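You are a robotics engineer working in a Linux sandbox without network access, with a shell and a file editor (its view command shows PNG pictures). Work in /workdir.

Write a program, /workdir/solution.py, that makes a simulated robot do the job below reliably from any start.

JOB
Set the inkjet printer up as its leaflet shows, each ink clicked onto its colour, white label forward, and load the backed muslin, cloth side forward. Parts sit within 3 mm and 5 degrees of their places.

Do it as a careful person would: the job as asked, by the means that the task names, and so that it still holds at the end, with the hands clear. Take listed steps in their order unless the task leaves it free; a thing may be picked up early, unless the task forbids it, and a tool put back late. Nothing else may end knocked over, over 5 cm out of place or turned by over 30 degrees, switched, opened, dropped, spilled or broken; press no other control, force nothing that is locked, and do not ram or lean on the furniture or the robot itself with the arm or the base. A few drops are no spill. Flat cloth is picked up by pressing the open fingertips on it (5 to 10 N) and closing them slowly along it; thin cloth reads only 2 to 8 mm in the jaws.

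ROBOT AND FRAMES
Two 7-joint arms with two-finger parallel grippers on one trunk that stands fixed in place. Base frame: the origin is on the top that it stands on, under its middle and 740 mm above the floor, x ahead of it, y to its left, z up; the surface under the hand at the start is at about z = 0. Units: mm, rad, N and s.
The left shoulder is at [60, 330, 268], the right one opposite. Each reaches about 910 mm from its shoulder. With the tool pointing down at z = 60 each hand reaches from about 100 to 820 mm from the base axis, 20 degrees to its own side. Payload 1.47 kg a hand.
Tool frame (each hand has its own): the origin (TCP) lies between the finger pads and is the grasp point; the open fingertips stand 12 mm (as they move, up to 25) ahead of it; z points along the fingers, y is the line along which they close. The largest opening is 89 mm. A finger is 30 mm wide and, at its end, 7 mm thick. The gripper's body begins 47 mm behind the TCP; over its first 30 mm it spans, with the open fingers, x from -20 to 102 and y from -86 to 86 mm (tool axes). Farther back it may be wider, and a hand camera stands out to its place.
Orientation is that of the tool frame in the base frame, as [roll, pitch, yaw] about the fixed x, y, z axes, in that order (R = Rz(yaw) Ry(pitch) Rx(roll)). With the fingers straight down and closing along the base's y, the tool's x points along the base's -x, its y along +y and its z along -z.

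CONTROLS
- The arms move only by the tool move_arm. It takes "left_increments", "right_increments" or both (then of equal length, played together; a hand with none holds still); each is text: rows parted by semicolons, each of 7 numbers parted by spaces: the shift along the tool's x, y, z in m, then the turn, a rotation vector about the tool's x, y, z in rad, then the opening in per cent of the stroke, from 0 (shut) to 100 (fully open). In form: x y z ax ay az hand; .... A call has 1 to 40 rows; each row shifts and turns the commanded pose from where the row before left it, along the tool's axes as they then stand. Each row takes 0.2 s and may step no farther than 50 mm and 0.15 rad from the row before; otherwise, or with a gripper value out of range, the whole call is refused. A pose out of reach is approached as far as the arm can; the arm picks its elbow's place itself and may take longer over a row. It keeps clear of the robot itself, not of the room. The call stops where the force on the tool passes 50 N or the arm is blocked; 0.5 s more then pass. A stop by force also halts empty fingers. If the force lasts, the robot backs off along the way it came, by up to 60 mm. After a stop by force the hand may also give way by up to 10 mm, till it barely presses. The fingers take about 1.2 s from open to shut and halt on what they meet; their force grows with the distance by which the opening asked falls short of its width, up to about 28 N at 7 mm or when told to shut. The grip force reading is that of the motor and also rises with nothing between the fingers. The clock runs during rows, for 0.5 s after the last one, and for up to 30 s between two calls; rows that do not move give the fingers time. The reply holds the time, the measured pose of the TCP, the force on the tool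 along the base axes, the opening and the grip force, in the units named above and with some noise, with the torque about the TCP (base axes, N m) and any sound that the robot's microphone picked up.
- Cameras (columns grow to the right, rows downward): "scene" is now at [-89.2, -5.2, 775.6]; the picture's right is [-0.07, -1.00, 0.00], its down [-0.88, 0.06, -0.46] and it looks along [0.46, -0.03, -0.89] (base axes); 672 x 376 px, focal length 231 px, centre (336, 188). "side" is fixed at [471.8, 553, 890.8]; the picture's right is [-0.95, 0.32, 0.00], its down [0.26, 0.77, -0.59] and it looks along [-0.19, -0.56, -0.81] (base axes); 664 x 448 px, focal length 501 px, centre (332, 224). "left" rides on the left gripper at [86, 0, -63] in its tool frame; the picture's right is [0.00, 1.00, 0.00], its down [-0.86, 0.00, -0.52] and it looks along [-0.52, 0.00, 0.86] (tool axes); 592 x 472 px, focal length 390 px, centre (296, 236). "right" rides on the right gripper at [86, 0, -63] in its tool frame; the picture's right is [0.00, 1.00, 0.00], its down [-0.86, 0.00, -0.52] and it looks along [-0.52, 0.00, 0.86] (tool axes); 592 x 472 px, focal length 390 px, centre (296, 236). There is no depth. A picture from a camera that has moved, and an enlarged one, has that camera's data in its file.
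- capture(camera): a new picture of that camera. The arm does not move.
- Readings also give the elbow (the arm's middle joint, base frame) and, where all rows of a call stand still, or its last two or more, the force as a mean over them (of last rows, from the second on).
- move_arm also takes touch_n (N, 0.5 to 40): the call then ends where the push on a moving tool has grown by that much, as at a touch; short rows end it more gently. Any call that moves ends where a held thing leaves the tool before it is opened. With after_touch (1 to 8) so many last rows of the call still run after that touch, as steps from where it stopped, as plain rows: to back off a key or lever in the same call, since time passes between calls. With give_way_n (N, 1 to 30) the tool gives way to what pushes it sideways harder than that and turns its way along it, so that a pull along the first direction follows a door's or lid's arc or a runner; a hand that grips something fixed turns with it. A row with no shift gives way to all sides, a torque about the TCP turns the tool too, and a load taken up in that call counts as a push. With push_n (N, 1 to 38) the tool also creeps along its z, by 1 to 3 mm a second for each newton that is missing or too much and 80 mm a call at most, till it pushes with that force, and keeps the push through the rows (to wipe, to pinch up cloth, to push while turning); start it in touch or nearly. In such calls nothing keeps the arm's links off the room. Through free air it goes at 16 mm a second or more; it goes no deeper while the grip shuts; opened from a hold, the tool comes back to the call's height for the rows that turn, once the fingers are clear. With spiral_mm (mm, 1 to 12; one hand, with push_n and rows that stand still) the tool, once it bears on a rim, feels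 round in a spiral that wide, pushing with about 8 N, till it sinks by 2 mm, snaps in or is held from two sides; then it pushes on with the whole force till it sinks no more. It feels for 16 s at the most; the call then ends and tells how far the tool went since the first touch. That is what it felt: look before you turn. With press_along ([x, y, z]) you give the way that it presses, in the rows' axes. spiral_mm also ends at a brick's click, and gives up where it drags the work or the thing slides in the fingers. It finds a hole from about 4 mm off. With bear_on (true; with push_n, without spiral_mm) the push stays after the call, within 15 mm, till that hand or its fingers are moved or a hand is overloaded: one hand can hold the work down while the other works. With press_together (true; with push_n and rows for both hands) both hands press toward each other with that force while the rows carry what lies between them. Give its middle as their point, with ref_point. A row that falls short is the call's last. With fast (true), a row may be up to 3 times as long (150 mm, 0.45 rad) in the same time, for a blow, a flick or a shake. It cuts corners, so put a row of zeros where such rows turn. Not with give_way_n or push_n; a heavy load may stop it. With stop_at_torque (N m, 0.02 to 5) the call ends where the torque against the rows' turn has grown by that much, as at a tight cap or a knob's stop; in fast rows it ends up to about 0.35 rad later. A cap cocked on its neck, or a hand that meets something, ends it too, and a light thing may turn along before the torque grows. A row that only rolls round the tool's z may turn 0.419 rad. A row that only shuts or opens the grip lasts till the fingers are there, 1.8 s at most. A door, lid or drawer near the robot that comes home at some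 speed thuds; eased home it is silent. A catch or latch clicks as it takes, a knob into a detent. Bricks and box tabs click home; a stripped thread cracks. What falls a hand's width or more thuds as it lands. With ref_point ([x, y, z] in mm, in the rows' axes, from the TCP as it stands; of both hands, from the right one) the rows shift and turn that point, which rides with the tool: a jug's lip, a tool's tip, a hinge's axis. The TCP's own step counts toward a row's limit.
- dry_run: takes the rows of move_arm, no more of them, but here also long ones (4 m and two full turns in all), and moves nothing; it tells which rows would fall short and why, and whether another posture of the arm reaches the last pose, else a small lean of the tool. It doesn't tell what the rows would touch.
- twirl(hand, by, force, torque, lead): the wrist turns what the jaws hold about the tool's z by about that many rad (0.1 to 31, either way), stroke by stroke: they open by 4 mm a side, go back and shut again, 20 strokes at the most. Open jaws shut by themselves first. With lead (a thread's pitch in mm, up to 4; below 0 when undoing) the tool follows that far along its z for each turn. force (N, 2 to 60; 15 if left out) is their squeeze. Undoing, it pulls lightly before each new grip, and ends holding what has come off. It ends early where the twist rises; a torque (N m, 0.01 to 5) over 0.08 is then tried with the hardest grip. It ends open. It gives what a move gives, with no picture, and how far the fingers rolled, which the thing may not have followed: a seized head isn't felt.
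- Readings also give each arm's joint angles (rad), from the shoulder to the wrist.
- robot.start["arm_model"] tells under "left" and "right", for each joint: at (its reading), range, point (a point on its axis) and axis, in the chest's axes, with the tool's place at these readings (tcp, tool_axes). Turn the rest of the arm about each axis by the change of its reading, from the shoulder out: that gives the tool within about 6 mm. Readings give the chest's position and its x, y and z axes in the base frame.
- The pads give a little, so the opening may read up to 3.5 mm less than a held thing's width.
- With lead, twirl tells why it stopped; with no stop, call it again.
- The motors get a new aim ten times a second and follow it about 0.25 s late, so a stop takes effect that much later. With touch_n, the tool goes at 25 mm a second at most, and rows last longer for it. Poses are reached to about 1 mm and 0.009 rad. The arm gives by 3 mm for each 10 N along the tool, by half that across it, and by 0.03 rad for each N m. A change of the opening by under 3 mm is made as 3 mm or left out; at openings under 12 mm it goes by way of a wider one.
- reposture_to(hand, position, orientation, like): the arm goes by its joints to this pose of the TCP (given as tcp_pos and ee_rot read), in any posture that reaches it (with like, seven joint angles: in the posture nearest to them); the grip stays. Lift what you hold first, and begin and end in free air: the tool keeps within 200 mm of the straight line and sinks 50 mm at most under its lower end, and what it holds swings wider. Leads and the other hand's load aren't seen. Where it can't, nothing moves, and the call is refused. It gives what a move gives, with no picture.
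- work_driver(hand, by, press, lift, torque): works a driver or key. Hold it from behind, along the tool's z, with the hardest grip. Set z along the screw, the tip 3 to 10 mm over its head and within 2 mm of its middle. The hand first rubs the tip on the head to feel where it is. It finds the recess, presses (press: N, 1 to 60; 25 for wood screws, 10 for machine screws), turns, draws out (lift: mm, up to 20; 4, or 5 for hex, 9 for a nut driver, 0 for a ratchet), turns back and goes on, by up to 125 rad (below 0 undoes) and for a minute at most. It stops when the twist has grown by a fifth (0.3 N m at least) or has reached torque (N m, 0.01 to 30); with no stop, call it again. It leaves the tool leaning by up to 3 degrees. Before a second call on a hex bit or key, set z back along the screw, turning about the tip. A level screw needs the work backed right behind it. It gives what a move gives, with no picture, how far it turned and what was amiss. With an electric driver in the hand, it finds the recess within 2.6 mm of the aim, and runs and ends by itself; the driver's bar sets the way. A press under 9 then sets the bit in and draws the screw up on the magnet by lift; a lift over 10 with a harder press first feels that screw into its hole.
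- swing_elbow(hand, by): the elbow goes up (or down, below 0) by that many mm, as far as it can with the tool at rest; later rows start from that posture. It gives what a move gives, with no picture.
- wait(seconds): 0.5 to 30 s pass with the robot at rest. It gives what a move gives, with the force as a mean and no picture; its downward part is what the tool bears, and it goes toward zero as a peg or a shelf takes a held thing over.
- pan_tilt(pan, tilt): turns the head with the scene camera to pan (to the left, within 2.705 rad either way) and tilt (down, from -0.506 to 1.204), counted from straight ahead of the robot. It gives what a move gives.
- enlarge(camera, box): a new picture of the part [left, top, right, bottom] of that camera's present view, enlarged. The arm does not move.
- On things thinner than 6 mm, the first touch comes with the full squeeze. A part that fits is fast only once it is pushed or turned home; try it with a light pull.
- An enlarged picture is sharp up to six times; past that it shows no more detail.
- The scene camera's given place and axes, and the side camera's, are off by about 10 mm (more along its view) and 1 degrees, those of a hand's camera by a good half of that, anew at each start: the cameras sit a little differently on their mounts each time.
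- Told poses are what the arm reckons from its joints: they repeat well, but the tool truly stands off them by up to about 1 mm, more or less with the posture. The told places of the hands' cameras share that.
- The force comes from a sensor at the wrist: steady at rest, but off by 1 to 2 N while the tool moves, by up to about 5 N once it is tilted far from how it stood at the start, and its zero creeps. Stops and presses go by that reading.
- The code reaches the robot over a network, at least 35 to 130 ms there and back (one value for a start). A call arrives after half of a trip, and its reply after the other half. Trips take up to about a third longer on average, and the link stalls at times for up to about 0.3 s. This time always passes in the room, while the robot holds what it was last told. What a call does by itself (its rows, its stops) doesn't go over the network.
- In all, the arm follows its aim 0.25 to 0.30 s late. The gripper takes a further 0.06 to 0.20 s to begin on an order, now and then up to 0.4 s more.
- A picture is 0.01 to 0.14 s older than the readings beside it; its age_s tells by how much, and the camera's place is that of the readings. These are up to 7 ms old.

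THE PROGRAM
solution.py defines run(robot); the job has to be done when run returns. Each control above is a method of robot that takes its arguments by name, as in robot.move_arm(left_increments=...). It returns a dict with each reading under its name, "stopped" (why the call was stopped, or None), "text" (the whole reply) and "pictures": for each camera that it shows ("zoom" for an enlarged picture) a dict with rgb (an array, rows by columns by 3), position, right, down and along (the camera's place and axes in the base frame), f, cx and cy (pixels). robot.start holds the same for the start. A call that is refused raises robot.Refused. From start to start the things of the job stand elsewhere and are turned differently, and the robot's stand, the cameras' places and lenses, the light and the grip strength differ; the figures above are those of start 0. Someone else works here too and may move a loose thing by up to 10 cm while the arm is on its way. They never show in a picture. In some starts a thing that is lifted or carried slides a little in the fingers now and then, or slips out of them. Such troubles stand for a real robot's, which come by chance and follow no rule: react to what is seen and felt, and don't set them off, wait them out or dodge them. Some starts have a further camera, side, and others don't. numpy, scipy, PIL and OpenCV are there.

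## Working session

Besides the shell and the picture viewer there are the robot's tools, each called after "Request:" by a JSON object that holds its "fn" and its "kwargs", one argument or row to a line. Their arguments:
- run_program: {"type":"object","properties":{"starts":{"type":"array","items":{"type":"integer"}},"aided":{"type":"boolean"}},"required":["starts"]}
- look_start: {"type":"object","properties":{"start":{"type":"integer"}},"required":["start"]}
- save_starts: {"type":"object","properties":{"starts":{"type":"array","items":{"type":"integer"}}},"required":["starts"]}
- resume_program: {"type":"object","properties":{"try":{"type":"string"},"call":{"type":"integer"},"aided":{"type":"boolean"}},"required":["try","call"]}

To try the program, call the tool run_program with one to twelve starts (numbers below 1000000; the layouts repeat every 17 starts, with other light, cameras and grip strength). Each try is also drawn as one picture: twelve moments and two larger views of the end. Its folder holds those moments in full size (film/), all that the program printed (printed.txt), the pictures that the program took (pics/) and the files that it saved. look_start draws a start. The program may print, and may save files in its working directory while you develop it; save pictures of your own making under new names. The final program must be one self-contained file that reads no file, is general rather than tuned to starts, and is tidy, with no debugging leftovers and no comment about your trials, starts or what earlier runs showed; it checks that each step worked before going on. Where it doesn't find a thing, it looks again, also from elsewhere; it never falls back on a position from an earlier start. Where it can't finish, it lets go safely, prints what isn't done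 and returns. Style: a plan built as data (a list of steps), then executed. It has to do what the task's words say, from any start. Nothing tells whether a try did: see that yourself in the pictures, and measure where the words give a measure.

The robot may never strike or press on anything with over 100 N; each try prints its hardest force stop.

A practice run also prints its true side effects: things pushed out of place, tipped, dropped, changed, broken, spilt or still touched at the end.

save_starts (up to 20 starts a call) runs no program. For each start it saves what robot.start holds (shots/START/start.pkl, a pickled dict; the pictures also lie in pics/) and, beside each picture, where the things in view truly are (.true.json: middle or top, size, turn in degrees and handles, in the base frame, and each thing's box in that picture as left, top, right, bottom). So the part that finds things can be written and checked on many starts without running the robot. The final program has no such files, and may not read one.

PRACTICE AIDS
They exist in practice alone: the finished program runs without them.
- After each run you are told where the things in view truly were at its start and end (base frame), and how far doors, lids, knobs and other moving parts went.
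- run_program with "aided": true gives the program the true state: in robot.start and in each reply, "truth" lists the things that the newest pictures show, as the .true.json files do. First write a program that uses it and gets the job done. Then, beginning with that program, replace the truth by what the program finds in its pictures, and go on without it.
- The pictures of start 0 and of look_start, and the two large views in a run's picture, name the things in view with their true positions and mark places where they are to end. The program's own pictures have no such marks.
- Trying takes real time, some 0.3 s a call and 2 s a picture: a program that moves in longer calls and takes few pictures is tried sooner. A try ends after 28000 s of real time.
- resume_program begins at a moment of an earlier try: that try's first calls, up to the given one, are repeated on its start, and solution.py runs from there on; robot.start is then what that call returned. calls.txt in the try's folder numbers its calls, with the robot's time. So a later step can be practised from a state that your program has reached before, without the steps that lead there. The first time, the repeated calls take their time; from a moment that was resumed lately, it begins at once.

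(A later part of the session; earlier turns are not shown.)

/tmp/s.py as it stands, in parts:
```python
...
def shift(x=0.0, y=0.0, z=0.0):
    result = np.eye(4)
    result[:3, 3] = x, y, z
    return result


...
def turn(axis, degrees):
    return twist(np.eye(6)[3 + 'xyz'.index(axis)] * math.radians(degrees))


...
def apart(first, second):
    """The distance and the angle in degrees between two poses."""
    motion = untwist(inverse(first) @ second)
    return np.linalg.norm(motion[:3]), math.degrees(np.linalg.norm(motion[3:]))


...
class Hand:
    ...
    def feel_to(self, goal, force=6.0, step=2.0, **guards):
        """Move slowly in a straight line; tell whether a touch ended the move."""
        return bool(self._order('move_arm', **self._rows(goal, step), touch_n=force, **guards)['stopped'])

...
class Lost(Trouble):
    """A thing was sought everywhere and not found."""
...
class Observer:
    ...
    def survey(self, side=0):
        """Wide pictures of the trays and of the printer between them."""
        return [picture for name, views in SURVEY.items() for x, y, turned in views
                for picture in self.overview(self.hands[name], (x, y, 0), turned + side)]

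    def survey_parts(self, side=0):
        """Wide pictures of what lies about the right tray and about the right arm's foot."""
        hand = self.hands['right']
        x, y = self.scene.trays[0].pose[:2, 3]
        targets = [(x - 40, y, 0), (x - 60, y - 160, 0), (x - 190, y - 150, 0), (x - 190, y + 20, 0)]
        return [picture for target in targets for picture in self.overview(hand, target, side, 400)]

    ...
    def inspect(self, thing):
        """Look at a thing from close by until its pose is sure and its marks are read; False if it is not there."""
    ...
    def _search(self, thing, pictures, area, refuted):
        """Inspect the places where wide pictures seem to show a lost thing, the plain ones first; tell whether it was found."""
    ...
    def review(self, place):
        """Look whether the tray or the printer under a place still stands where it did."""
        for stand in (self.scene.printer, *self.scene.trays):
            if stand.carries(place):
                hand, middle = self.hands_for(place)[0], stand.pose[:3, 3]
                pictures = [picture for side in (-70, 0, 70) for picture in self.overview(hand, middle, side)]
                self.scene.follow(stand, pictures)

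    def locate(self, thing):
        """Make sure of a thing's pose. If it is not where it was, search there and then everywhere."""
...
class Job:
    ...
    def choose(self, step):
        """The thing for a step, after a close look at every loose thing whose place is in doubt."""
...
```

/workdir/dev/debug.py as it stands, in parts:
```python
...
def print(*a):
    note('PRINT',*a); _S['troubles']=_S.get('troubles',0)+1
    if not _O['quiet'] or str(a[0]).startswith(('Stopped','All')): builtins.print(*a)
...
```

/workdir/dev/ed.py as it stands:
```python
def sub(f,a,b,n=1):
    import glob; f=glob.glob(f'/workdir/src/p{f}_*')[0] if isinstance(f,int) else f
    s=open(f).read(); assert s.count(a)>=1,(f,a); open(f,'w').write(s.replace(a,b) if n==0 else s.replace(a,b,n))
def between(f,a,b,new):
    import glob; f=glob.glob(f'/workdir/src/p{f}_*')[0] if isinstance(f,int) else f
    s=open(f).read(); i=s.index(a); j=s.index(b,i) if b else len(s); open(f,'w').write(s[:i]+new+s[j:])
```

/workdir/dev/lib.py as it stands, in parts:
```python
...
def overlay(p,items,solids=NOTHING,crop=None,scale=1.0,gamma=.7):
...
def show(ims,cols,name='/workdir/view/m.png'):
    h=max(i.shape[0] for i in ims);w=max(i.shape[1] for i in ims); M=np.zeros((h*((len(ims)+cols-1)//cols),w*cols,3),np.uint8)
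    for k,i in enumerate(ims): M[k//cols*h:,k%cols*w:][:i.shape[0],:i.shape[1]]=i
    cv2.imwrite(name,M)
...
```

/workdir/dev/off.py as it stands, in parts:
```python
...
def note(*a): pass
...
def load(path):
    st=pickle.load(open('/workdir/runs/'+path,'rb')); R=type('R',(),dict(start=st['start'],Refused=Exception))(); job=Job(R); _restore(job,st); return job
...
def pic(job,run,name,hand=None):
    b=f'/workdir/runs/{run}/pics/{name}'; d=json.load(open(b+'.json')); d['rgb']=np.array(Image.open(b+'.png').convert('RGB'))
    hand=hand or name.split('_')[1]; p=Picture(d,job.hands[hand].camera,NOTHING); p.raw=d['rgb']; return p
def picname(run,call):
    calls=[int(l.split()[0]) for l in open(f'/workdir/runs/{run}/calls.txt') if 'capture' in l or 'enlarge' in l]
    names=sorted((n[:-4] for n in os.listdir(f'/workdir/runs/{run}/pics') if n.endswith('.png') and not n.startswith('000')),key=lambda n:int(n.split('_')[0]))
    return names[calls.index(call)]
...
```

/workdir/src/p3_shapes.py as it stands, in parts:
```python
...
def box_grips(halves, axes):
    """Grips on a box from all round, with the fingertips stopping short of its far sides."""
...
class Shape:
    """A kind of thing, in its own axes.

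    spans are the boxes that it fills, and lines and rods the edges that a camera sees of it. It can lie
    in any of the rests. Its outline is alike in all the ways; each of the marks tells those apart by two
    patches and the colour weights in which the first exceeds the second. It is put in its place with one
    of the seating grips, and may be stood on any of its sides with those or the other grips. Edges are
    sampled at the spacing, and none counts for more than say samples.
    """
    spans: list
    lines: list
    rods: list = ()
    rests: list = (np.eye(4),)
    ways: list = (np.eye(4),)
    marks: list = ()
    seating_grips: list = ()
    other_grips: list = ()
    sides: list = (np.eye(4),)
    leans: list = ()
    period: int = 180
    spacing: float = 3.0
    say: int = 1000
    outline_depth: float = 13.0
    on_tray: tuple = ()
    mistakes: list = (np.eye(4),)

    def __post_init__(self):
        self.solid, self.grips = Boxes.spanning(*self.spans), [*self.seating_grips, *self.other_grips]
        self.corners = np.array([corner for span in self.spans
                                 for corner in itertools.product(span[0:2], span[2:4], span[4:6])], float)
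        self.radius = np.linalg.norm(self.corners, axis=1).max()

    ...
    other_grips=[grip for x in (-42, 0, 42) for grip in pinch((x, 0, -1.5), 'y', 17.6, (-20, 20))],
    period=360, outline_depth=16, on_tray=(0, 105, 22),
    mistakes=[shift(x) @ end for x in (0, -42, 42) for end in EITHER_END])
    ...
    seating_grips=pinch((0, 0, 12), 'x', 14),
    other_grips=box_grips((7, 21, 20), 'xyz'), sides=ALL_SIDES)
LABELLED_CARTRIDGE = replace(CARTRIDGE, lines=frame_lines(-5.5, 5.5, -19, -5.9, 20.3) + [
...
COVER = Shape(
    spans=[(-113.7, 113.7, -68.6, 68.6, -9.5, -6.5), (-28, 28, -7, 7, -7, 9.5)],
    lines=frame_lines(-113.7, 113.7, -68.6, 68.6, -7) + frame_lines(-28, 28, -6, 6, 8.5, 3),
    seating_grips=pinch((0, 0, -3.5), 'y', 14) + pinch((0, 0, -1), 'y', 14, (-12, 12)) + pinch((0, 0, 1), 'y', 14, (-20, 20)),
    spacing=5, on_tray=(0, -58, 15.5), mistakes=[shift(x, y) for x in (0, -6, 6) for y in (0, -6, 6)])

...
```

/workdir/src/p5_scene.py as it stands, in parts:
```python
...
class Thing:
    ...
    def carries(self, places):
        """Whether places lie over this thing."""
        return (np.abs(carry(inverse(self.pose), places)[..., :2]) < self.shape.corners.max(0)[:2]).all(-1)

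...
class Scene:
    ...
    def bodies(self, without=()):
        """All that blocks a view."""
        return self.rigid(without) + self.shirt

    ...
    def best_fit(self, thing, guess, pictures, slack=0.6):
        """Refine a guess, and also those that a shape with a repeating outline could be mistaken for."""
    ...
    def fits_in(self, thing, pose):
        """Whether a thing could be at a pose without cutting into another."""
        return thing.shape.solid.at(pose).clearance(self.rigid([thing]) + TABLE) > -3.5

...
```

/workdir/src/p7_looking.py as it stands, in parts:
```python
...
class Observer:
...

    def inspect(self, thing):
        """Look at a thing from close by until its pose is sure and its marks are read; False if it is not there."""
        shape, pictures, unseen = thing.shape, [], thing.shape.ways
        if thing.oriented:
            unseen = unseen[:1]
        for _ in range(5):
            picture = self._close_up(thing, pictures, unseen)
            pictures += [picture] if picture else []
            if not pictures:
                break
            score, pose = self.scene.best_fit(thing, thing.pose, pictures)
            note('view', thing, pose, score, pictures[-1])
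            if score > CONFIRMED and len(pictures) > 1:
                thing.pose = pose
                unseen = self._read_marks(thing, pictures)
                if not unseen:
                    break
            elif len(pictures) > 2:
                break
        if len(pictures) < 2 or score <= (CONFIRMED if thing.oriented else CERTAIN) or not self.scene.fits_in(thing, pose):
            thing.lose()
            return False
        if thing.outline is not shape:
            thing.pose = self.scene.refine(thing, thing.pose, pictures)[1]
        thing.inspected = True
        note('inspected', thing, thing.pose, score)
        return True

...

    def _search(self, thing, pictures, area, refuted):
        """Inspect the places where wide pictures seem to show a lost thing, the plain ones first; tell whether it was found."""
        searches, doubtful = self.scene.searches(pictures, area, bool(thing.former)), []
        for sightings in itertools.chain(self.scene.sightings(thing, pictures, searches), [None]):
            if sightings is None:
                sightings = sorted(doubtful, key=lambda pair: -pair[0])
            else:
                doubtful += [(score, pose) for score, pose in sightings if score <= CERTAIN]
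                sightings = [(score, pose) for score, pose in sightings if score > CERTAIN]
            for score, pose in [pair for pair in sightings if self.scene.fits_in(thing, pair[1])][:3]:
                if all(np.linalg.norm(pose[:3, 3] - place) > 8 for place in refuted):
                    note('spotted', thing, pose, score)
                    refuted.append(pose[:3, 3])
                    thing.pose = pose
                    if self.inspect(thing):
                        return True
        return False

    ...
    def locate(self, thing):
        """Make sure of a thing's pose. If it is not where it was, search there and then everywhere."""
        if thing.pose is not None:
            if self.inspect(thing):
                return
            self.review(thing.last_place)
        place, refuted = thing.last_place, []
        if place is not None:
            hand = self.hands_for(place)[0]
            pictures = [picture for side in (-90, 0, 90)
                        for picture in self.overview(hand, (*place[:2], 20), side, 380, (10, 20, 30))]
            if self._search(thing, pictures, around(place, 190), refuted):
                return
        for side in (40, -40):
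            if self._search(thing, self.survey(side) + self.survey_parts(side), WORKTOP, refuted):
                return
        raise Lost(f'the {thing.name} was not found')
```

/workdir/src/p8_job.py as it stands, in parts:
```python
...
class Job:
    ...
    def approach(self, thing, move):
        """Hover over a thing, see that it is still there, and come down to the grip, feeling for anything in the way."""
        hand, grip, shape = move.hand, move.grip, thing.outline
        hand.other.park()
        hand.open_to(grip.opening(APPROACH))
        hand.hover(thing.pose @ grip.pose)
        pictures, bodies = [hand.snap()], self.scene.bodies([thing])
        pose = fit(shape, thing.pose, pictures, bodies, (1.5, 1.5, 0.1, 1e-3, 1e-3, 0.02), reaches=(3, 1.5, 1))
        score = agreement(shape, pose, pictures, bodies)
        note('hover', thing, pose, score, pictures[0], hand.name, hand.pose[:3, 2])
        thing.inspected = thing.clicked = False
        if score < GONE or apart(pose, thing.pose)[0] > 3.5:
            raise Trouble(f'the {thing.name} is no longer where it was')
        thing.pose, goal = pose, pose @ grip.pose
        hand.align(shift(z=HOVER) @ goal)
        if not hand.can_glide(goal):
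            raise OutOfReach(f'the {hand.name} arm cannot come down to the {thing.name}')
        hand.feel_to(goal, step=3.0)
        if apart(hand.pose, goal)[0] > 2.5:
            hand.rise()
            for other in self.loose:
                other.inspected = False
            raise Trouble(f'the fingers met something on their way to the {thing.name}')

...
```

```bash
cd /workdir && cat > /tmp/e3.py <<'E'
exec(open('/workdir/dev/ed.py').read())
sub(3,"    sampled at the spacing, and none counts for more than say samples.\n","    sampled at the spacing, and none counts for more than say samples. A fit is doubted below the sure score.\n")
sub(3,"    outline_depth: float = 13.0\n","    sure: float = 0.65\n    outline_depth: float = 13.0\n")
sub(3,"    period=360, outline_depth=16, on_tray=(0, 105, 22),","    period=360, sure=0.6, outline_depth=16, on_tray=(0, 105, 22),")
sub(3,"    other_grips=box_grips((7, 21, 20), 'xyz'), sides=ALL_SIDES)","    other_grips=box_grips((7, 21, 20), 'xyz'), sides=ALL_SIDES, sure=0.5)")
sub(3,"(-28, 28, -7, 7, -7, 9.5)],","(-28, 28, -7, 7, -7, 8.7)],")
sub(3,"    spacing=5, on_tray=(0, -58, 15.5),","    spacing=5, sure=0.72, outline_depth=17, on_tray=(0, -58, 15.5),")
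sub(7,'''    def inspect(self, thing):
        """Look at a thing from close by until its pose is sure and its marks are read; False if it is not there."""''','''    def inspect(self, thing, strict=True):
        """Look at a thing from close by until its pose is sure and its marks are read; False if it is not there."""''')
sub(7,"        if len(pictures) < 2 or score <= (CONFIRMED if thing.oriented else CERTAIN) or not self.scene.fits_in(thing, pose):\n","""        needed = max(shape.sure, CONFIRMED if thing.oriented else CERTAIN) if strict else CONFIRMED
        if len(pictures) < 2 or score <= needed or not self.scene.fits_in(thing, pose):
""")
sub(7,"def _search(self, thing, pictures, area, refuted):","def _search(self, thing, pictures, area, refuted, strict=True):")
sub(7,"                    if self.inspect(thing):\n                        return True","                    if self.inspect(thing, strict):\n                        return True")
between(7,"        for side in (40, -40):\n            if self._search(","        raise Lost(f'the {thing.name} was not found')",'''        for side, strict in ((40, True), (-40, False)):
            if self._search(thing, self.survey(side) + self.survey_parts(side), WORKTOP, refuted if strict else [], strict):
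                return
''')
sub(8,"        hand.feel_to(goal, step=3.0)\n        if apart(hand.pose, goal)[0] > 2.5:","""        if hand.feel_to(goal, step=3.0):
            hand.feel_to(goal, 4.0)
        if apart(hand.pose, goal)[0] > 2.5:""")
E
python3 /tmp/e3.py; cat > /tmp/t.py <<'E'
exec(open('/workdir/dev/off.py').read())
run='031_start28'; job=load(run+'/state1196.pkl'); t=job.scene.things[9]; sc=job.scene; ims=[]
for calls,P in (((198,201),shift(227,320,15.5)),((1230,1233),shift(258,317,15.5)),((1230,1233),shift(227,320,15.5))):
    names=[picname(run,c) for c in calls]; ps=[pic(job,run,n,'left' if 'zoom' in n else None) for n in names]
    s,pose=sc.best_fit(t,P@turn('z',-90),ps); print(names,round(s,2),pose[:3,3]); ims+=[overlay(p,[(COVER,pose)],sc.bodies([t]),(pose[:3,3],70),380) for p in ps][:1]
show(ims,3)
E
python3 /tmp/t.py
cat > dev/hook.py <<'E'
job.choose(PLAN[0]); rng=np.random.default_rng(1)
for k in (9,10,11,0,2,1,3,9):
    t=job.scene.things[k]; P=t.pose; a=rng.uniform(0,6.28); d=rng.uniform(20,90)
    t.pose=shift(d*math.cos(a),d*math.sin(a))@P; note('FAKE',t.name,d)
    try: job.observer.locate(t); note('RESULT',t.name,np.round(apart(P,t.pose),1))
    except Trouble as e: note('RESULT',e); t.pose=P
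for st in (*job.scene.trays,job.scene.printer):
    P=st.pose; m=shift(55,-50); riders=[t for t in job.scene.things if st.carries(t.pose[:3,3])]; keep=[t.pose for t in riders]
    for t in [st]+riders: t.pose=m@t.pose
    job.observer.review(st.pose[:3,3]); note('RESULT stand',np.round(apart(P,st.pose),1),len(riders)); st.pose=P
    for t,p in zip(riders,keep): t.pose=p
raise KeyboardInterrupt
E
ls runs/031_start28/state* | sort -t e -k3 -n | head -30 | tr '\n' ' ' | sed 's/runs.031_start28.//g'
```

```text
['226_zoom', '229_zoom'] 0.88 [228.65 320.74  15.5 ]
['1293_zoom', '1296_zoom'] 0.83 [258.98 317.6   15.5 ]
['1293_zoom', '1296_zoom'] 0.54 [220.98 317.63  15.5 ]
state1063.pkl state1070.pkl state1091.pkl state1135.pkl state1189.pkl state1196.pkl state1227.pkl state1268.pkl state1305.pkl state1341.pkl state1379.pkl state1419.pkl state1456.pkl state1497.pkl state1522.pkl state1547.pkl state1575.pkl state1603.pkl state1633.pkl state213.pkl state247.pkl state254.pkl state285.pkl state326.pkl state333.pkl state372.pkl state379.pkl state408.pkl state443.pkl state520.pkl 
```

View /workdir/view/m.png

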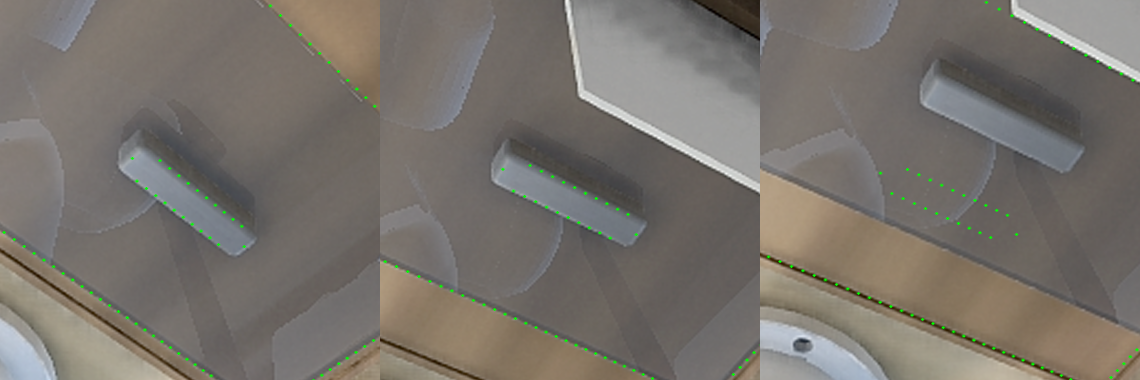

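```bash
cd /workdir && ls && ls src dev runs | head -100 && wc -l src/* && cat dev/hook.py && cat dev/resume.txt && cat dev/opts.txt && cat dev/stub.py
```

```text
dev
pics
runs
shots
solution.py
src
start0
view
dev:
__pycache__
both.sh
build.py
cal.pkl
col.pkl
collect.py
debug.py
ed.py
holds.py
hook.py
lay.py
lg.sh
lib.py
lint.py
m1.pkl
m1.py
m2.pkl
m2.py
m3.pkl
m3.py
m4.py
m5.py
mos.py
o.py
off.py
opts.txt
plan.sh
resume.txt
stub.py
sum.sh
t1.py
t10.py
t11.py
t12.py
t2.py
t3.py
t4.py
t5.py
t6.py
t7.py
t8.py
t9.py
t_arm.py
t_det.py
t_dim.py
t_park.py
t_plan.py
t_pr.py
t_pr2.py
t_sc.py
t_sh.py
t_shirt.py
t_tray.py
tools.py
x0.py
x1.py

runs:
002_start2
003_start2
004_start2
005_start2
006_start2
007_start2
008_start2
009_start2
010_start22
010_start26
012_start17
012_start19
013_start17
014_start19
014_start20
015_start19
016_start19
017_start17
017_start18
017_start19
017_start20
017_start21
017_start22
017_start23
017_start24
018_start17
018_start18
018_start24
019_start17
020_start17
021_start17
022_start17
023_start17
024_start17
024_start18
024_start19
024_start21
024_start22
024_start24
025_start18
026_start18
   135 src/p1_geometry.py
   136 src/p2_arm.py
   205 src/p3_shapes.py
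   261 src/p4_vision.py
   244 src/p5_scene.py
   307 src/p6_hand.py
   215 src/p7_looking.py
   500 src/p8_job.py
  2003 total
job.choose(PLAN[0]); rng=np.random.default_rng(1)
for k in (9,10,11,0,2,1,3,9):
    t=job.scene.things[k]; P=t.pose; a=rng.uniform(0,6.28); d=rng.uniform(20,90)
    t.pose=shift(d*math.cos(a),d*math.sin(a))@P; note('FAKE',t.name,d)
    try: job.observer.locate(t); note('RESULT',t.name,np.round(apart(P,t.pose),1))
    except Trouble as e: note('RESULT',e); t.pose=P
for st in (*job.scene.trays,job.scene.printer):
    P=st.pose; m=shift(55,-50); riders=[t for t in job.scene.things if st.carries(t.pose[:3,3])]; keep=[t.pose for t in riders]
    for t in [st]+riders: t.pose=m@t.pose
    job.observer.review(st.pose[:3,3]); note('RESULT stand',np.round(apart(P,st.pose),1),len(riders)); st.pose=P
    for t,p in zip(riders,keep): t.pose=p
raise KeyboardInterrupt
/workdir/runs/031_start28/state1196.pkl
dict(cpu=700,troubles=10)
import glob
for f in sorted(glob.glob('/workdir/src/p*.py'))+['/workdir/dev/debug.py']: exec(compile(open(f).read(),f,'exec'))
```

```bash
cd /workdir && cat src/p1*.py src/p2*.py src/p3*.py
```

```text
"""Set up the inkjet printer as its leaflet shows, and load the backed muslin.

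Every thing is known by its shape alone. The hand cameras find the shapes, a planner picks grasps
and resting places that fit between them, and each step of PLAN is checked by touch and by sight.
Lengths are in mm; a pose is a 4 x 4 matrix in the base frame unless its name says otherwise.
"""
import contextlib
import itertools
import math
from dataclasses import dataclass, field, replace

import cv2
import numpy as np
from scipy.optimize import linear_sum_assignment
from scipy.spatial.transform import Rotation


class Trouble(Exception):
    """A move or a step did not go as planned."""


# ---------------------------------------------------------------- geometry

def shift(x=0.0, y=0.0, z=0.0):
    result = np.eye(4)
    result[:3, 3] = x, y, z
    return result


def twist(motion):
    """The pose given by a shift and a rotation vector."""
    result = shift(*motion[:3])
    result[:3, :3] = cv2.Rodrigues(np.array(motion[3:], float))[0]
    return result


def untwist(pose):
    return np.r_[pose[:3, 3], Rotation.from_matrix(pose[:3, :3]).as_rotvec()]


def turn(axis, degrees):
    return twist(np.eye(6)[3 + 'xyz'.index(axis)] * math.radians(degrees))


def inverse(pose):
    return np.linalg.inv(pose)


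def carry(pose, points):
    return np.asarray(points, float) @ pose[:3, :3].T + pose[:3, 3]


def apart(first, second):
    """The distance and the angle in degrees between two poses."""
    motion = untwist(inverse(first) @ second)
    return np.linalg.norm(motion[:3]), math.degrees(np.linalg.norm(motion[3:]))


def unit(vectors):
    return vectors / np.maximum(np.linalg.norm(vectors, axis=-1, keepdims=True), 1e-9)


def dot(first, second):
    return (first * second).sum(-1)


class Boxes:
    """A set of boxes, given by their frames and half sizes. Frames may have leading batch axes."""

    def __init__(self, frames, halves):
        self.frames, self.halves = frames, halves

    @classmethod
    def spanning(cls, *spans):
        """Boxes along the axes, each given as (x0, x1, y0, y1, z0, z1)."""
        spans = np.array(spans, float).reshape(-1, 3, 2)
        frames = np.tile(np.eye(4), (len(spans), 1, 1))
        frames[:, :3, 3] = spans.mean(2)
        return cls(frames, np.abs(spans[..., 1] - spans[..., 0]) / 2)

    def __add__(self, other):
        return Boxes(np.concatenate([self.frames, other.frames], -3), np.r_[self.halves, other.halves])

    def at(self, poses):
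        return Boxes(poses[..., None, :, :] @ self.frames, self.halves)

    def grown(self, by):
        return Boxes(self.frames, self.halves + by)

    def _bounds(self):
        frames = self.frames.reshape(-1, 4, 4)
        halves = np.broadcast_to(self.halves, self.frames.shape[:-2] + (3,)).reshape(-1, 3)
        return frames, halves, dot(np.abs(frames[:, :3, :3]), halves[:, None])

    def clearance(self, other, enough=40.0):
        """The least gap to the other boxes for each batch entry; below zero where they overlap."""
        (fa, ha, reach_a), (fb, hb, reach_b) = self._bounds(), other._bounds()
        close = np.ones((len(fa), len(fb)), bool)
        for k in range(3):
            close &= np.abs(fa[:, k, 3, None] - fb[:, k, 3]) < reach_a[:, k, None] + reach_b[:, k] + enough
        a, b = np.nonzero(close)
        ha, hb = ha[a], hb[b]
        relative = inverse(fa)[a] @ fb[b]
        r, t = relative[:, :3, :3], relative[:, :3, 3]
        size = np.abs(r)
        own_faces = np.abs(t) - ha - dot(size, hb[:, None])
        other_faces = np.abs((t[..., None] * r).sum(1)) - hb - (size * ha[..., None]).sum(1)
        i, j = [1, 2, 0], [2, 0, 1]
        crossed = (np.abs(t[:, j, None] * r[:, i] - t[:, i, None] * r[:, j])
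                   - ha[:, i, None] * size[:, j] - ha[:, j, None] * size[:, i]
                   - hb[:, None, i] * size[:, :, j] - hb[:, None, j] * size[:, :, i])
        crossed /= np.sqrt(np.maximum(1 - r ** 2, 0.01))
        crossed[size > 0.99] = -np.inf
        gaps = np.full(len(fa), enough, float)
        np.minimum.at(gaps, a, np.c_[own_faces, other_faces, crossed.reshape(-1, 9)].max(1))
        return gaps.reshape(self.frames.shape[:-2]).min(-1, initial=enough)

    def hide(self, points, eye):
        """Which of the points cannot be seen from the eye."""
        if not len(points):
            return np.zeros(0, bool)
        middle = points.mean(0)
        spread = np.linalg.norm(points - middle, axis=1).max()
        offsets, ray = self.frames[:, :3, 3] - middle, eye - middle
        nearest = np.clip(offsets @ ray / (ray @ ray), 0, 1)[:, None] * ray
        near = np.linalg.norm(offsets - nearest, axis=1) < spread + np.linalg.norm(self.halves, axis=1)
        frames, halves = self.frames[near], self.halves[near, None] - 0.25
        start = (points - frames[:, None, :3, 3]) @ frames[:, :3, :3]
        way = (eye - points) @ frames[:, :3, :3] + 1e-9
        first, second = (-halves - start) / way, (halves - start) / way
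        enters, leaves = np.minimum(first, second).max(2), np.maximum(first, second).min(2)
        return ((enters < leaves) & (leaves > 0) & (enters < 1)).any(0)


NOTHING = Boxes.spanning()


# ---------------------------------------------------------------- arms

HANDS = ('right', 'left')
FULL_GAP = 88.8
DOWN = turn('y', 180)


def tip_reach(gap):
    """How far the fingertips stand ahead of the tool's origin; they swing on 55 mm links."""
    return math.sqrt(55 ** 2 - (gap / 2 - 8.94) ** 2) - 30.04


def finger_boxes(gap):
    tip, half = tip_reach(gap), gap / 2
    return Boxes.spanning(*[span for s in (-1, 1) for span in (
        (-15, 15, s * half, s * (half + 7), tip - 40, tip),
        (-8, 8, s * (half + 7), s * (half + 13), tip - 40, tip - 10))])


def palm_boxes(gap):
    """The knuckles, the gripper's body and its camera."""
    tip, half = tip_reach(gap), gap / 2
    wide = max(55, min(half + 50, 86))
    knuckles = [(-10, 10, s * half, s * (half + out), tip - 55, tip - back) for s in (-1, 1) for out, back in ((17, 40), (28, 46))]
    return Boxes.spanning(*knuckles,
                          (-10, 10, -wide, wide, -75, tip - 55), (-28, 28, -54, 54, -80, -47),
                          (-39, 39, -54, 54, -150, -80), (-59, -39, -19, 19, -126, -84), (30, 112, -24, 24, -100, -58))


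class Arm:
    """The kinematics of one arm, for many postures at once."""

    def __init__(self, start, hand):
        model, chest = start['arm_model'][hand], np.array(start['chest position'])
        self.known = np.array(model['at'])
        self.low, self.high = np.array(model['range']).T + [[0.04], [-0.04]]
        self.points, self.axes = np.array(model['point']) + chest, unit(np.array(model['axis']))
        self.tool = shift(*(chest + model['tcp']))
        self.tool[:3, :3] = Rotation.from_matrix(np.array(model['tool_axes']).T).as_matrix()
        self.crosses = np.cross(np.eye(3), self.axes[:, None])
        self.foot = self.points[0] * [1, 1, 0]
        self.column = Boxes.spanning((-63, 63, -40, 40, 0, 300), (-40, 40, -63, 63, 0, 300), (-53, 53, -53, 53, 0, 300)
                                     ).at(shift(*self.foot))
        self.shoulder = self.column + Boxes(self.column.frames @ shift(z=125), self.column.halves * [1, 1, 0] + [18, 18, 105])
        self.links = [self._link(*link) for link in ((1, 1, 2, 65), (3, 3, 4, 58), (5, 5, 6, 42))]

    def _link(self, joint, begin, end, radius):
        along = self.points[end] - self.points[begin]
        frame = shift(*(self.points[begin] + along / 2))
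        across = unit(np.cross(self.axes[joint], along))
        frame[:3, :3] = np.c_[across, np.cross(unit(along), across), unit(along)]
        return joint, frame, [radius, radius, np.linalg.norm(along) / 2 + 0.7 * radius]

    def chain(self, joints):
        """How each link is displaced from the model's posture."""
        angles = (joints - self.known)[..., None, None]
        spins = np.eye(3) + np.sin(angles) * self.crosses + (1 - np.cos(angles)) * (self.crosses @ self.crosses)
        links = np.tile(np.eye(4), (len(joints), 7, 1, 1))
        links[..., :3, :3] = spins
        links[..., :3, 3] = self.points - dot(spins, self.points[:, None])
        for k in range(1, 7):
            links[:, k] = links[:, k - 1] @ links[:, k]
        return links

    def outward(self, joints):
        """By how many degrees a posture holds the tool away from the other arm's side."""
        x, y, _ = self.tool_poses(joints[None])[0, :3, 3] - self.foot
        return math.degrees(math.atan2(y * np.sign(self.foot[1]), x))

    def tool_poses(self, joints):
        return self.chain(joints)[:, 6] @ self.tool

    def link_boxes(self, joints, first=0):
        chain, links = self.chain(joints), self.links[first:]
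        return Boxes(np.stack([chain[:, joint] @ frame for joint, frame, _ in links], 1),
                     np.array([halves for _, _, halves in links]))

    def _guess(self, goals):
        place = goals[:, :3, 3] - 247 * goals[:, :3, 2] - self.foot
        joints = np.tile([0, -0.4, 0, 2.3, 0, 1.25, 0], (len(goals), 1))
        joints[:, 0] = self.axes[0, 2] * np.arctan2(place[:, 1], place[:, 0])
        relative = self.tool_poses(joints)[:, :3, :3].transpose(0, 2, 1) @ goals[:, :3, :3]
        roll = np.arctan2(relative[:, 1, 0] - relative[:, 0, 1], relative[:, 0, 0] + relative[:, 1, 1])
        joints[:, 6] = roll * np.sign(self.axes[6] @ self.tool[:3, 2])
        return joints

    def _follow(self, goals, joints, roll='limited'):
        """The postures for the tool poses that lie next to the given ones, and which were reached.

        The last joint is limited to its range, may go round freely, or is held.
        """
        joints = np.array(joints, float)
        low, high = self.low.copy(), self.high.copy()
        if roll == 'free':
            low[6], high[6] = -9, 9
        errors, busy = np.zeros(len(goals)), np.arange(len(goals))
        for step in range(30):
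            if not len(busy):
                break
            chain = self.chain(joints[busy])
            tool, goal = chain[:, 6] @ self.tool, goals[busy]
            axes = dot(chain[..., :3, :3], self.axes[:, None])
            pivots = dot(chain[..., :3, :3], self.points[:, None]) + chain[..., :3, 3]
            jacobian = np.concatenate([np.cross(axes, tool[:, None, :3, 3] - pivots) / 300, axes], 2)
            jacobian[:, 6] *= roll != 'held'
            error = np.c_[(goal - tool)[:, :3, 3] / 300, np.cross(tool[:, :3, :3], goal[:, :3, :3], axis=1).sum(2) / 2]
            errors[busy] = np.abs(goal - tool)[:, :3].max(1).dot([1, 1, 1, 1 / 300])
            pull = joints[busy] * [0, 0, -0.5, 0, 0, 0, 0] * (step < 12 and roll != 'held')
            rest = error - (jacobian * pull[..., None]).sum(1)
            normal = jacobian.transpose(0, 2, 1) @ jacobian + 1e-3 * np.eye(6)
            change = pull + (jacobian @ np.linalg.solve(normal, rest[..., None]))[..., 0]
            largest = np.abs(change).max(1)
            joints[busy] = np.clip(joints[busy] + change / np.maximum(1, largest / 0.4)[:, None], low, high)
            busy = busy[largest > 3e-4]
        joints[:, 6] = (joints[:, 6] + math.pi) % (2 * math.pi) - math.pi
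        return joints, errors < 4e-3

    def solve(self, goals, near=None):
        """Elbow-up postures for the tool poses, and which were reached. The elbow swings to spare the last joint."""
        if near is None:
            joints, reached = self._follow(goals, self._guess(goals), 'free')
        else:
            joints, reached = self._follow(goals, near)
        limit = self.high[6] - 0.05
        over = np.abs(joints[:, 6]) > limit
        joints[:, 6] = np.clip(joints[:, 6], -limit, limit)
        joints[over], reached[over] = self._follow(goals[over], joints[over], 'held')
        return joints, reached

    def strain(self, joints):
        """How awkward the postures are: near a limit, twisted, leaning far back, or with a joint stretched straight."""
        slack = np.minimum(joints - self.low, self.high - joints)
        return (4 * np.maximum(0, 0.3 - slack).sum(1) + 0.5 * np.abs(joints[:, 2]) + 0.2 * np.abs(joints[:, 4])
                + 3 * np.maximum(0, 0.5 - joints[:, 5]) + 2 * np.maximum(0, 0.6 - joints[:, 3]) + 4 * np.maximum(0, -1.25 - joints[:, 1]))


# ---------------------------------------------------------------- shapes

def frame_lines(x0, x1, y0, y1, z, inset=0.0):
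    """The four sides of a level rectangle, each stopping short of the corners by the inset."""
    return [((x0 + inset, y, z), (x1 - inset, y, z)) for y in (y0, y1)] + \
           [((x, y0 + inset, z), (x, y1 - inset, z)) for x in (x0, x1)]


def box_lines(x0, x1, y0, y1, z0, z1):
    return frame_lines(x0, x1, y0, y1, z0) + frame_lines(x0, x1, y0, y1, z1) + \
        [((x, y, z0), (x, y, z1)) for x in (x0, x1) for y in (y0, y1)]


def walls(inner, outer, z0, z1):
    """The four boxes between two level rectangles, each given as (x0, x1, y0, y1)."""
    return [(outer[0], inner[0], *outer[2:], z0, z1), (inner[1], outer[1], *outer[2:], z0, z1),
            (*outer[:2], outer[2], inner[2], z0, z1), (*outer[:2], inner[3], outer[3], z0, z1)]


def centred(x, y, half_x, half_y):
    return x - half_x, x + half_x, y - half_y, y + half_y


def patch(x0, x1, y0, y1, z0, z1):
    """Sample points spread over a flat piece of surface."""
    axes = [np.linspace(a, b, 1 if a == b else 4) for a, b in ((x0, x1), (y0, y1), (z0, z1))]
    return np.array(list(itertools.product(*axes)))


@dataclass(eq=False)
class Grip:
    """The tool's pose in a thing's axes, and how wide the thing is there."""
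    pose: np.ndarray
    width: float

    def opening(self, margin):
        return max(self.width + margin, 14)


def pinch(tip, across, width, leans=(0,)):
    """The grips with the fingertips at a point, closing along an axis and leaning about it."""
    frame = shift(*tip) @ {'x': turn('z', 90), 'y': np.eye(4), 'z': turn('x', 90)}[across]
    return [Grip(frame @ turn('y', 180 + lean) @ turn('z', flip) @ shift(z=-tip_reach(width)), width)
            for lean in leans for flip in (0, 180)]


def box_grips(halves, axes):
    """Grips on a box from all round, with the fingertips stopping short of its far sides."""
    grips = []
    for across, lean in itertools.product(axes, range(0, 360, 15)):
        side, _, ahead = pinch((0, 0, 0), across, 0, [lean])[0].pose[:3, :3].T.round(6)
        tip = np.sign(ahead) * np.minimum(8 * np.abs(ahead), np.array(halves) - 2.5 - 15 * np.abs(side))
        grips += pinch(tip, across, 2 * halves['xyz'.index(across)], [lean])
    return grips


@dataclass(eq=False)
class Shape:
    """A kind of thing, in its own axes.

    spans are the boxes that it fills, and lines and rods the edges that a camera sees of it. It can lie
    in any of the rests. Its outline is alike in all the ways; each of the marks tells those apart by two
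    patches and the colour weights in which the first exceeds the second. It is put in its place with one
    of the seating grips, and may be stood on any of its sides with those or the other grips. Edges are
    sampled at the spacing, and none counts for more than say samples. A fit is doubted below the sure score.
    """
    spans: list
    lines: list
    rods: list = ()
    rests: list = (np.eye(4),)
    ways: list = (np.eye(4),)
    marks: list = ()
    seating_grips: list = ()
    other_grips: list = ()
    sides: list = (np.eye(4),)
    leans: list = ()
    period: int = 180
    spacing: float = 3.0
    say: int = 1000
    sure: float = 0.65
    outline_depth: float = 13.0
    on_tray: tuple = ()
    mistakes: list = (np.eye(4),)

    def __post_init__(self):
        self.solid, self.grips = Boxes.spanning(*self.spans), [*self.seating_grips, *self.other_grips]
        self.corners = np.array([corner for span in self.spans
                                 for corner in itertools.product(span[0:2], span[2:4], span[4:6])], float)
        self.radius = np.linalg.norm(self.corners, axis=1).max()

    def height(self, pose):
        """How far above its lowest point the thing's origin is."""
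        return -(self.corners @ pose[2, :3]).min()

    def edges(self, eye):
        """Points along the edges as seen from the eye, their directions and the line that each lies on."""
        lines = list(self.lines)
        facing = unit(eye * [0, 1, 1])
        across = np.cross([1, 0, 0], facing)
        for x0, x1, radius, ends in self.rods:
            lines += [((x0, 0, 0) + s * radius * across, (x1, 0, 0) + s * radius * across) for s in (-1, 1)]
            arc = radius * np.array([math.cos(a) * facing + math.sin(a) * across for a in (-0.9, -0.3, 0.3, 0.9)])
            lines += [((x, 0, 0) + a, (x, 0, 0) + b) for x in ends for a, b in zip(arc, arc[1:])]
        begin, end = np.array(lines, float).transpose(1, 0, 2)
        counts = np.maximum(1, np.round(np.linalg.norm(end - begin, axis=1) / self.spacing)).astype(int)
        owner = np.repeat(np.arange(len(lines)), counts)
        share = np.concatenate([(np.arange(n) + 1) / (n + 1) for n in counts])[:, None]
        return begin[owner] + share * (end - begin)[owner], unit(end - begin)[owner], owner


EITHER_END = (np.eye(4), turn('z', 180))
ALL_SIDES = [turn('y', angle) for angle in (0, 90, -90, 180)] + [turn('x', 90), turn('x', -90)]
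BRIGHTER, WARMER, GREENER = np.array([1, 1, 1]) / 3, np.array([1, 0, -1]), np.array([-1, 2, -1])
SLOTS = (-45, -27, -9, 9, 27, 45)
CAVITY, RECESS = (-109.7, 109.7, -81.8, 47.6), (-114, 114, -86, 52)
CARRIAGE, SOCKET = centred(-35, -36, 59.2, 28.3), centred(72, -36, 21.7, 26.7)
SHEET_SLOT, SUPPORT_SLOT = centred(0, 64, 56.4, 4.1), centred(0, 84, 47.7, 4.4)
BEARING = ((15.2, 2.3, 74), (22, 5, 62), (28.8, 2.3, 74))
TRAY_FLOOR = 6

PRINTER = Shape(
    spans=walls(RECESS, (-145, 145, -97.5, 55), 0, 95) + walls(CAVITY, RECESS, 0, 91) + [(*CAVITY, 0, 34)]
    + walls(SHEET_SLOT, (-145, 145, 54, 75), 0, 95) + [(*SHEET_SLOT, 0, 50)]
    + walls(SUPPORT_SLOT, (-145, 145, 74, 97.5), 0, 95) + [(*SUPPORT_SLOT, 0, 68)]
    + walls(centred(-35, -36, 56, 25), CARRIAGE, 34, 49) + walls(centred(72, -36, 18.5, 23.5), SOCKET, 34, 54)
    + [(*centred(x, y, 3.1, half), 34, top) for x in (-82, 82) for y, half, top in BEARING] + [(-110, 110, -6, 0, 42, 48)],
    lines=frame_lines(-145, 145, -97.5, 97.5, 95, 18) + frame_lines(*RECESS, 95) + frame_lines(*CAVITY, 91)
    + frame_lines(*SHEET_SLOT, 95) + frame_lines(*SUPPORT_SLOT, 95)
    + frame_lines(*CARRIAGE, 49) + frame_lines(*SOCKET, 54),
    period=360, spacing=6,
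    mistakes=[shift(y=y) @ turn('z', 180) for y in (0, -34)] + [shift(x, y) for x, y in ((-4, 0), (4, 0), (0, -4), (0, 4))])

TRAY = Shape(
    spans=[(-125, 125, -140, 140, 0, TRAY_FLOOR)] + walls((-121, 121, -136, 136), (-125, 125, -140, 140), 0, 8.5),
    lines=frame_lines(-125.3, 125.3, -140.3, 140.3, 8.5) + frame_lines(-125.3, 125.3, -140.3, 140.3, 0)
    + frame_lines(-120.7, 120.7, -135.7, 135.7, 8.5),
    spacing=12, outline_depth=3,
    mistakes=[mistake for s in (-1, 1) for mistake in (shift(5 * s), shift(y=5 * s), turn('z', 2 * s))])

ROLLER = Shape(
    spans=[(-106, 106, -2.8, 2.8, -2.8, 2.8), (-102, -94, -8, 8, -8, 8)]
    + [(x - 12, x + 12, -6.3, 6.3, -6.3, 6.3) for x in (-42, 0, 42)],
    lines=[],
    rods=[(x - 12, x + 12, 9, (x - 12, x + 12)) for x in (-42, 0, 42)]
    + [(-92, -56, 4, ()), (-28, -14, 4, ()), (14, 28, 4, ()), (56, 106, 4, (106,)), (-102, -94, 11.5, (-102, -94))],
    ways=EITHER_END, marks=[(patch(-100, -96, -3, 3, 9, 9), patch(96, 100, -1, 1, 3, 3), WARMER)],
    seating_grips=pinch((0, 0, -6.5), 'y', 17.6),
    other_grips=[grip for x in (-42, 0, 42) for grip in pinch((x, 0, -1.5), 'y', 17.6, (-20, 20))],
    period=360, sure=0.6, outline_depth=16, on_tray=(0, 105, 22),
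    mistakes=[shift(x) @ end for x in (0, -42, 42) for end in EITHER_END])

PAD = Shape(
    spans=[(-18, 18, -23, 23, -22, 22)],
    lines=box_lines(-17.85, 17.85, -22.85, 22.85, -22, 21.9)
    + [((-12, y + side, 22.2), (12, y + side, 22.2)) for y in range(-14, 15, 7) for side in (-2.05, 2.05)],
    rests=[np.eye(4), turn('y', 90)],
    ways=[turn('x', angle) for angle in range(0, 360, 90)],
    marks=[(patch(-9, 9, -14, 7, 22.3, 22.3), patch(-9, 9, -10.5, 10.5, 22.3, 22.3), BRIGHTER)],
    seating_grips=pinch((0, 0, 4), 'x', 36) + pinch((0, 0, 4), 'y', 46) + pinch((0, 0, 7), 'x', 36, (-15, 15)),
    other_grips=box_grips((18, 23, 22), 'xyz'), sides=ALL_SIDES)

HEAD = Shape(
    spans=walls((-53.5, 53.5, -22.5, 22.5), (-55.5, 55.5, -24.5, 24.5), -11, 10.5)
    + [(-55.5, 55.5, -24.5, 24.5, -11, -6)] + [(x + 7.5, x + 10.5, -22, 22, -11, 6.6) for x in SLOTS[:-1]],
    lines=box_lines(-55.5, 55.5, -24.5, 24.5, -11, 10.5)
    + [((x + side, -20, 6.6), (x + side, 20, 6.6)) for x in SLOTS[:-1] for side in (7.5, 10.5)],
    ways=EITHER_END,
    marks=[(patch(x - 3, x + 3, -14, 0, -5.5, -5.5), patch(-x - 3, -x + 3, -14, 0, -5.5, -5.5), WARMER) for x in SLOTS[3:]],
    seating_grips=[grip for x in (0, -18, 18) for grip in pinch((x, 0, 2.8), 'y', 49)],
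    other_grips=box_grips((55.5, 24.5, 10.5), 'yz'), sides=ALL_SIDES,
    mistakes=[shift(x) for x in (0, -18, 18)])

LABEL, BESIDE_LABEL = patch(-3.5, 3.5, -14, -8.5, 20.3, 20.3), patch(-3.5, 3.5, -3, 3, 20.3, 20.3)
CARTRIDGE = Shape(
    spans=[(-7, 7, -21, 21, -20, 20)],
    lines=box_lines(-7, 7, -21, 21, -20, 20),
    rests=[np.eye(4), turn('y', 90)],
    ways=[turn('x', angle) @ end for angle in range(0, 360, 90) for end in EITHER_END],
    marks=[(LABEL, BESIDE_LABEL, BRIGHTER)],
    seating_grips=pinch((0, 0, 12), 'x', 14),
    other_grips=box_grips((7, 21, 20), 'xyz'), sides=ALL_SIDES, sure=0.5)
LABELLED_CARTRIDGE = replace(CARTRIDGE, lines=frame_lines(-5.5, 5.5, -19, -5.9, 20.3) + [
    (begin, end) for begin, end in box_lines(-7, 7, -20.87, 20.87, -19.87, 19.87) if end[1] > 0 or begin[2] < 0])

COVER = Shape(
    spans=[(-113.7, 113.7, -68.6, 68.6, -9.5, -6.5), (-28, 28, -7, 7, -7, 8.7)],
    lines=frame_lines(-113.7, 113.7, -68.6, 68.6, -7) + frame_lines(-28, 28, -6, 6, 8.5, 3),
    seating_grips=pinch((0, 0, -3.5), 'y', 14) + pinch((0, 0, -1), 'y', 14, (-12, 12)) + pinch((0, 0, 1), 'y', 14, (-20, 20)),
    spacing=5, sure=0.72, outline_depth=17, on_tray=(0, -58, 15.5), mistakes=[shift(x, y) for x in (0, -6, 6) for y in (0, -6, 6)])

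SUPPORT = Shape(
    spans=[(-60, 60, -1.8, 1.8, -22.5, 52.5), (-45, 45, -1.8, 1.8, -52.5, -22.5)],
    lines=[((s * x0, y, z0), (s * x1, y, z1)) for y in (-1.8, 1.8) for s in (-1, 1) for x0, z0, x1, z1 in (
        (0, 52.5, 46, 52.5), (60, -22, 60, 38))],
    rests=(), sides=(), seating_grips=pinch((0, 0, 34), 'y', 3.6) + pinch((42, 0, 36), 'y', 3.6, (30, 45)) + pinch((-42, 0, 36), 'y', 3.6, (-30, -45)),
    spacing=4, on_tray=(0, 105, 58.5))

SHEET = Shape(
    spans=[(-52.5, 52.5, -0.65, 0.65, -74, 74)],
    lines=[((-52.5, 0, 74), (52.5, 0, 74))] + [((x, 0, -44), (x, 0, 74)) for x in (-52.5, 52.5)],
    ways=EITHER_END, marks=[(patch(-40, 40, -1, -1, 45, 66), patch(-40, 40, 1, 1, 45, 66), 5 * GREENER)],
    leans=[shift(z=-74) @ turn('x', angle) @ shift(z=74) for angle in (0, -2, 2, -4, 4)], rests=(), sides=(), seating_grips=pinch((0, 0, 57), 'y', 1.3),
    spacing=5, on_tray=(0, 55, 80))
```

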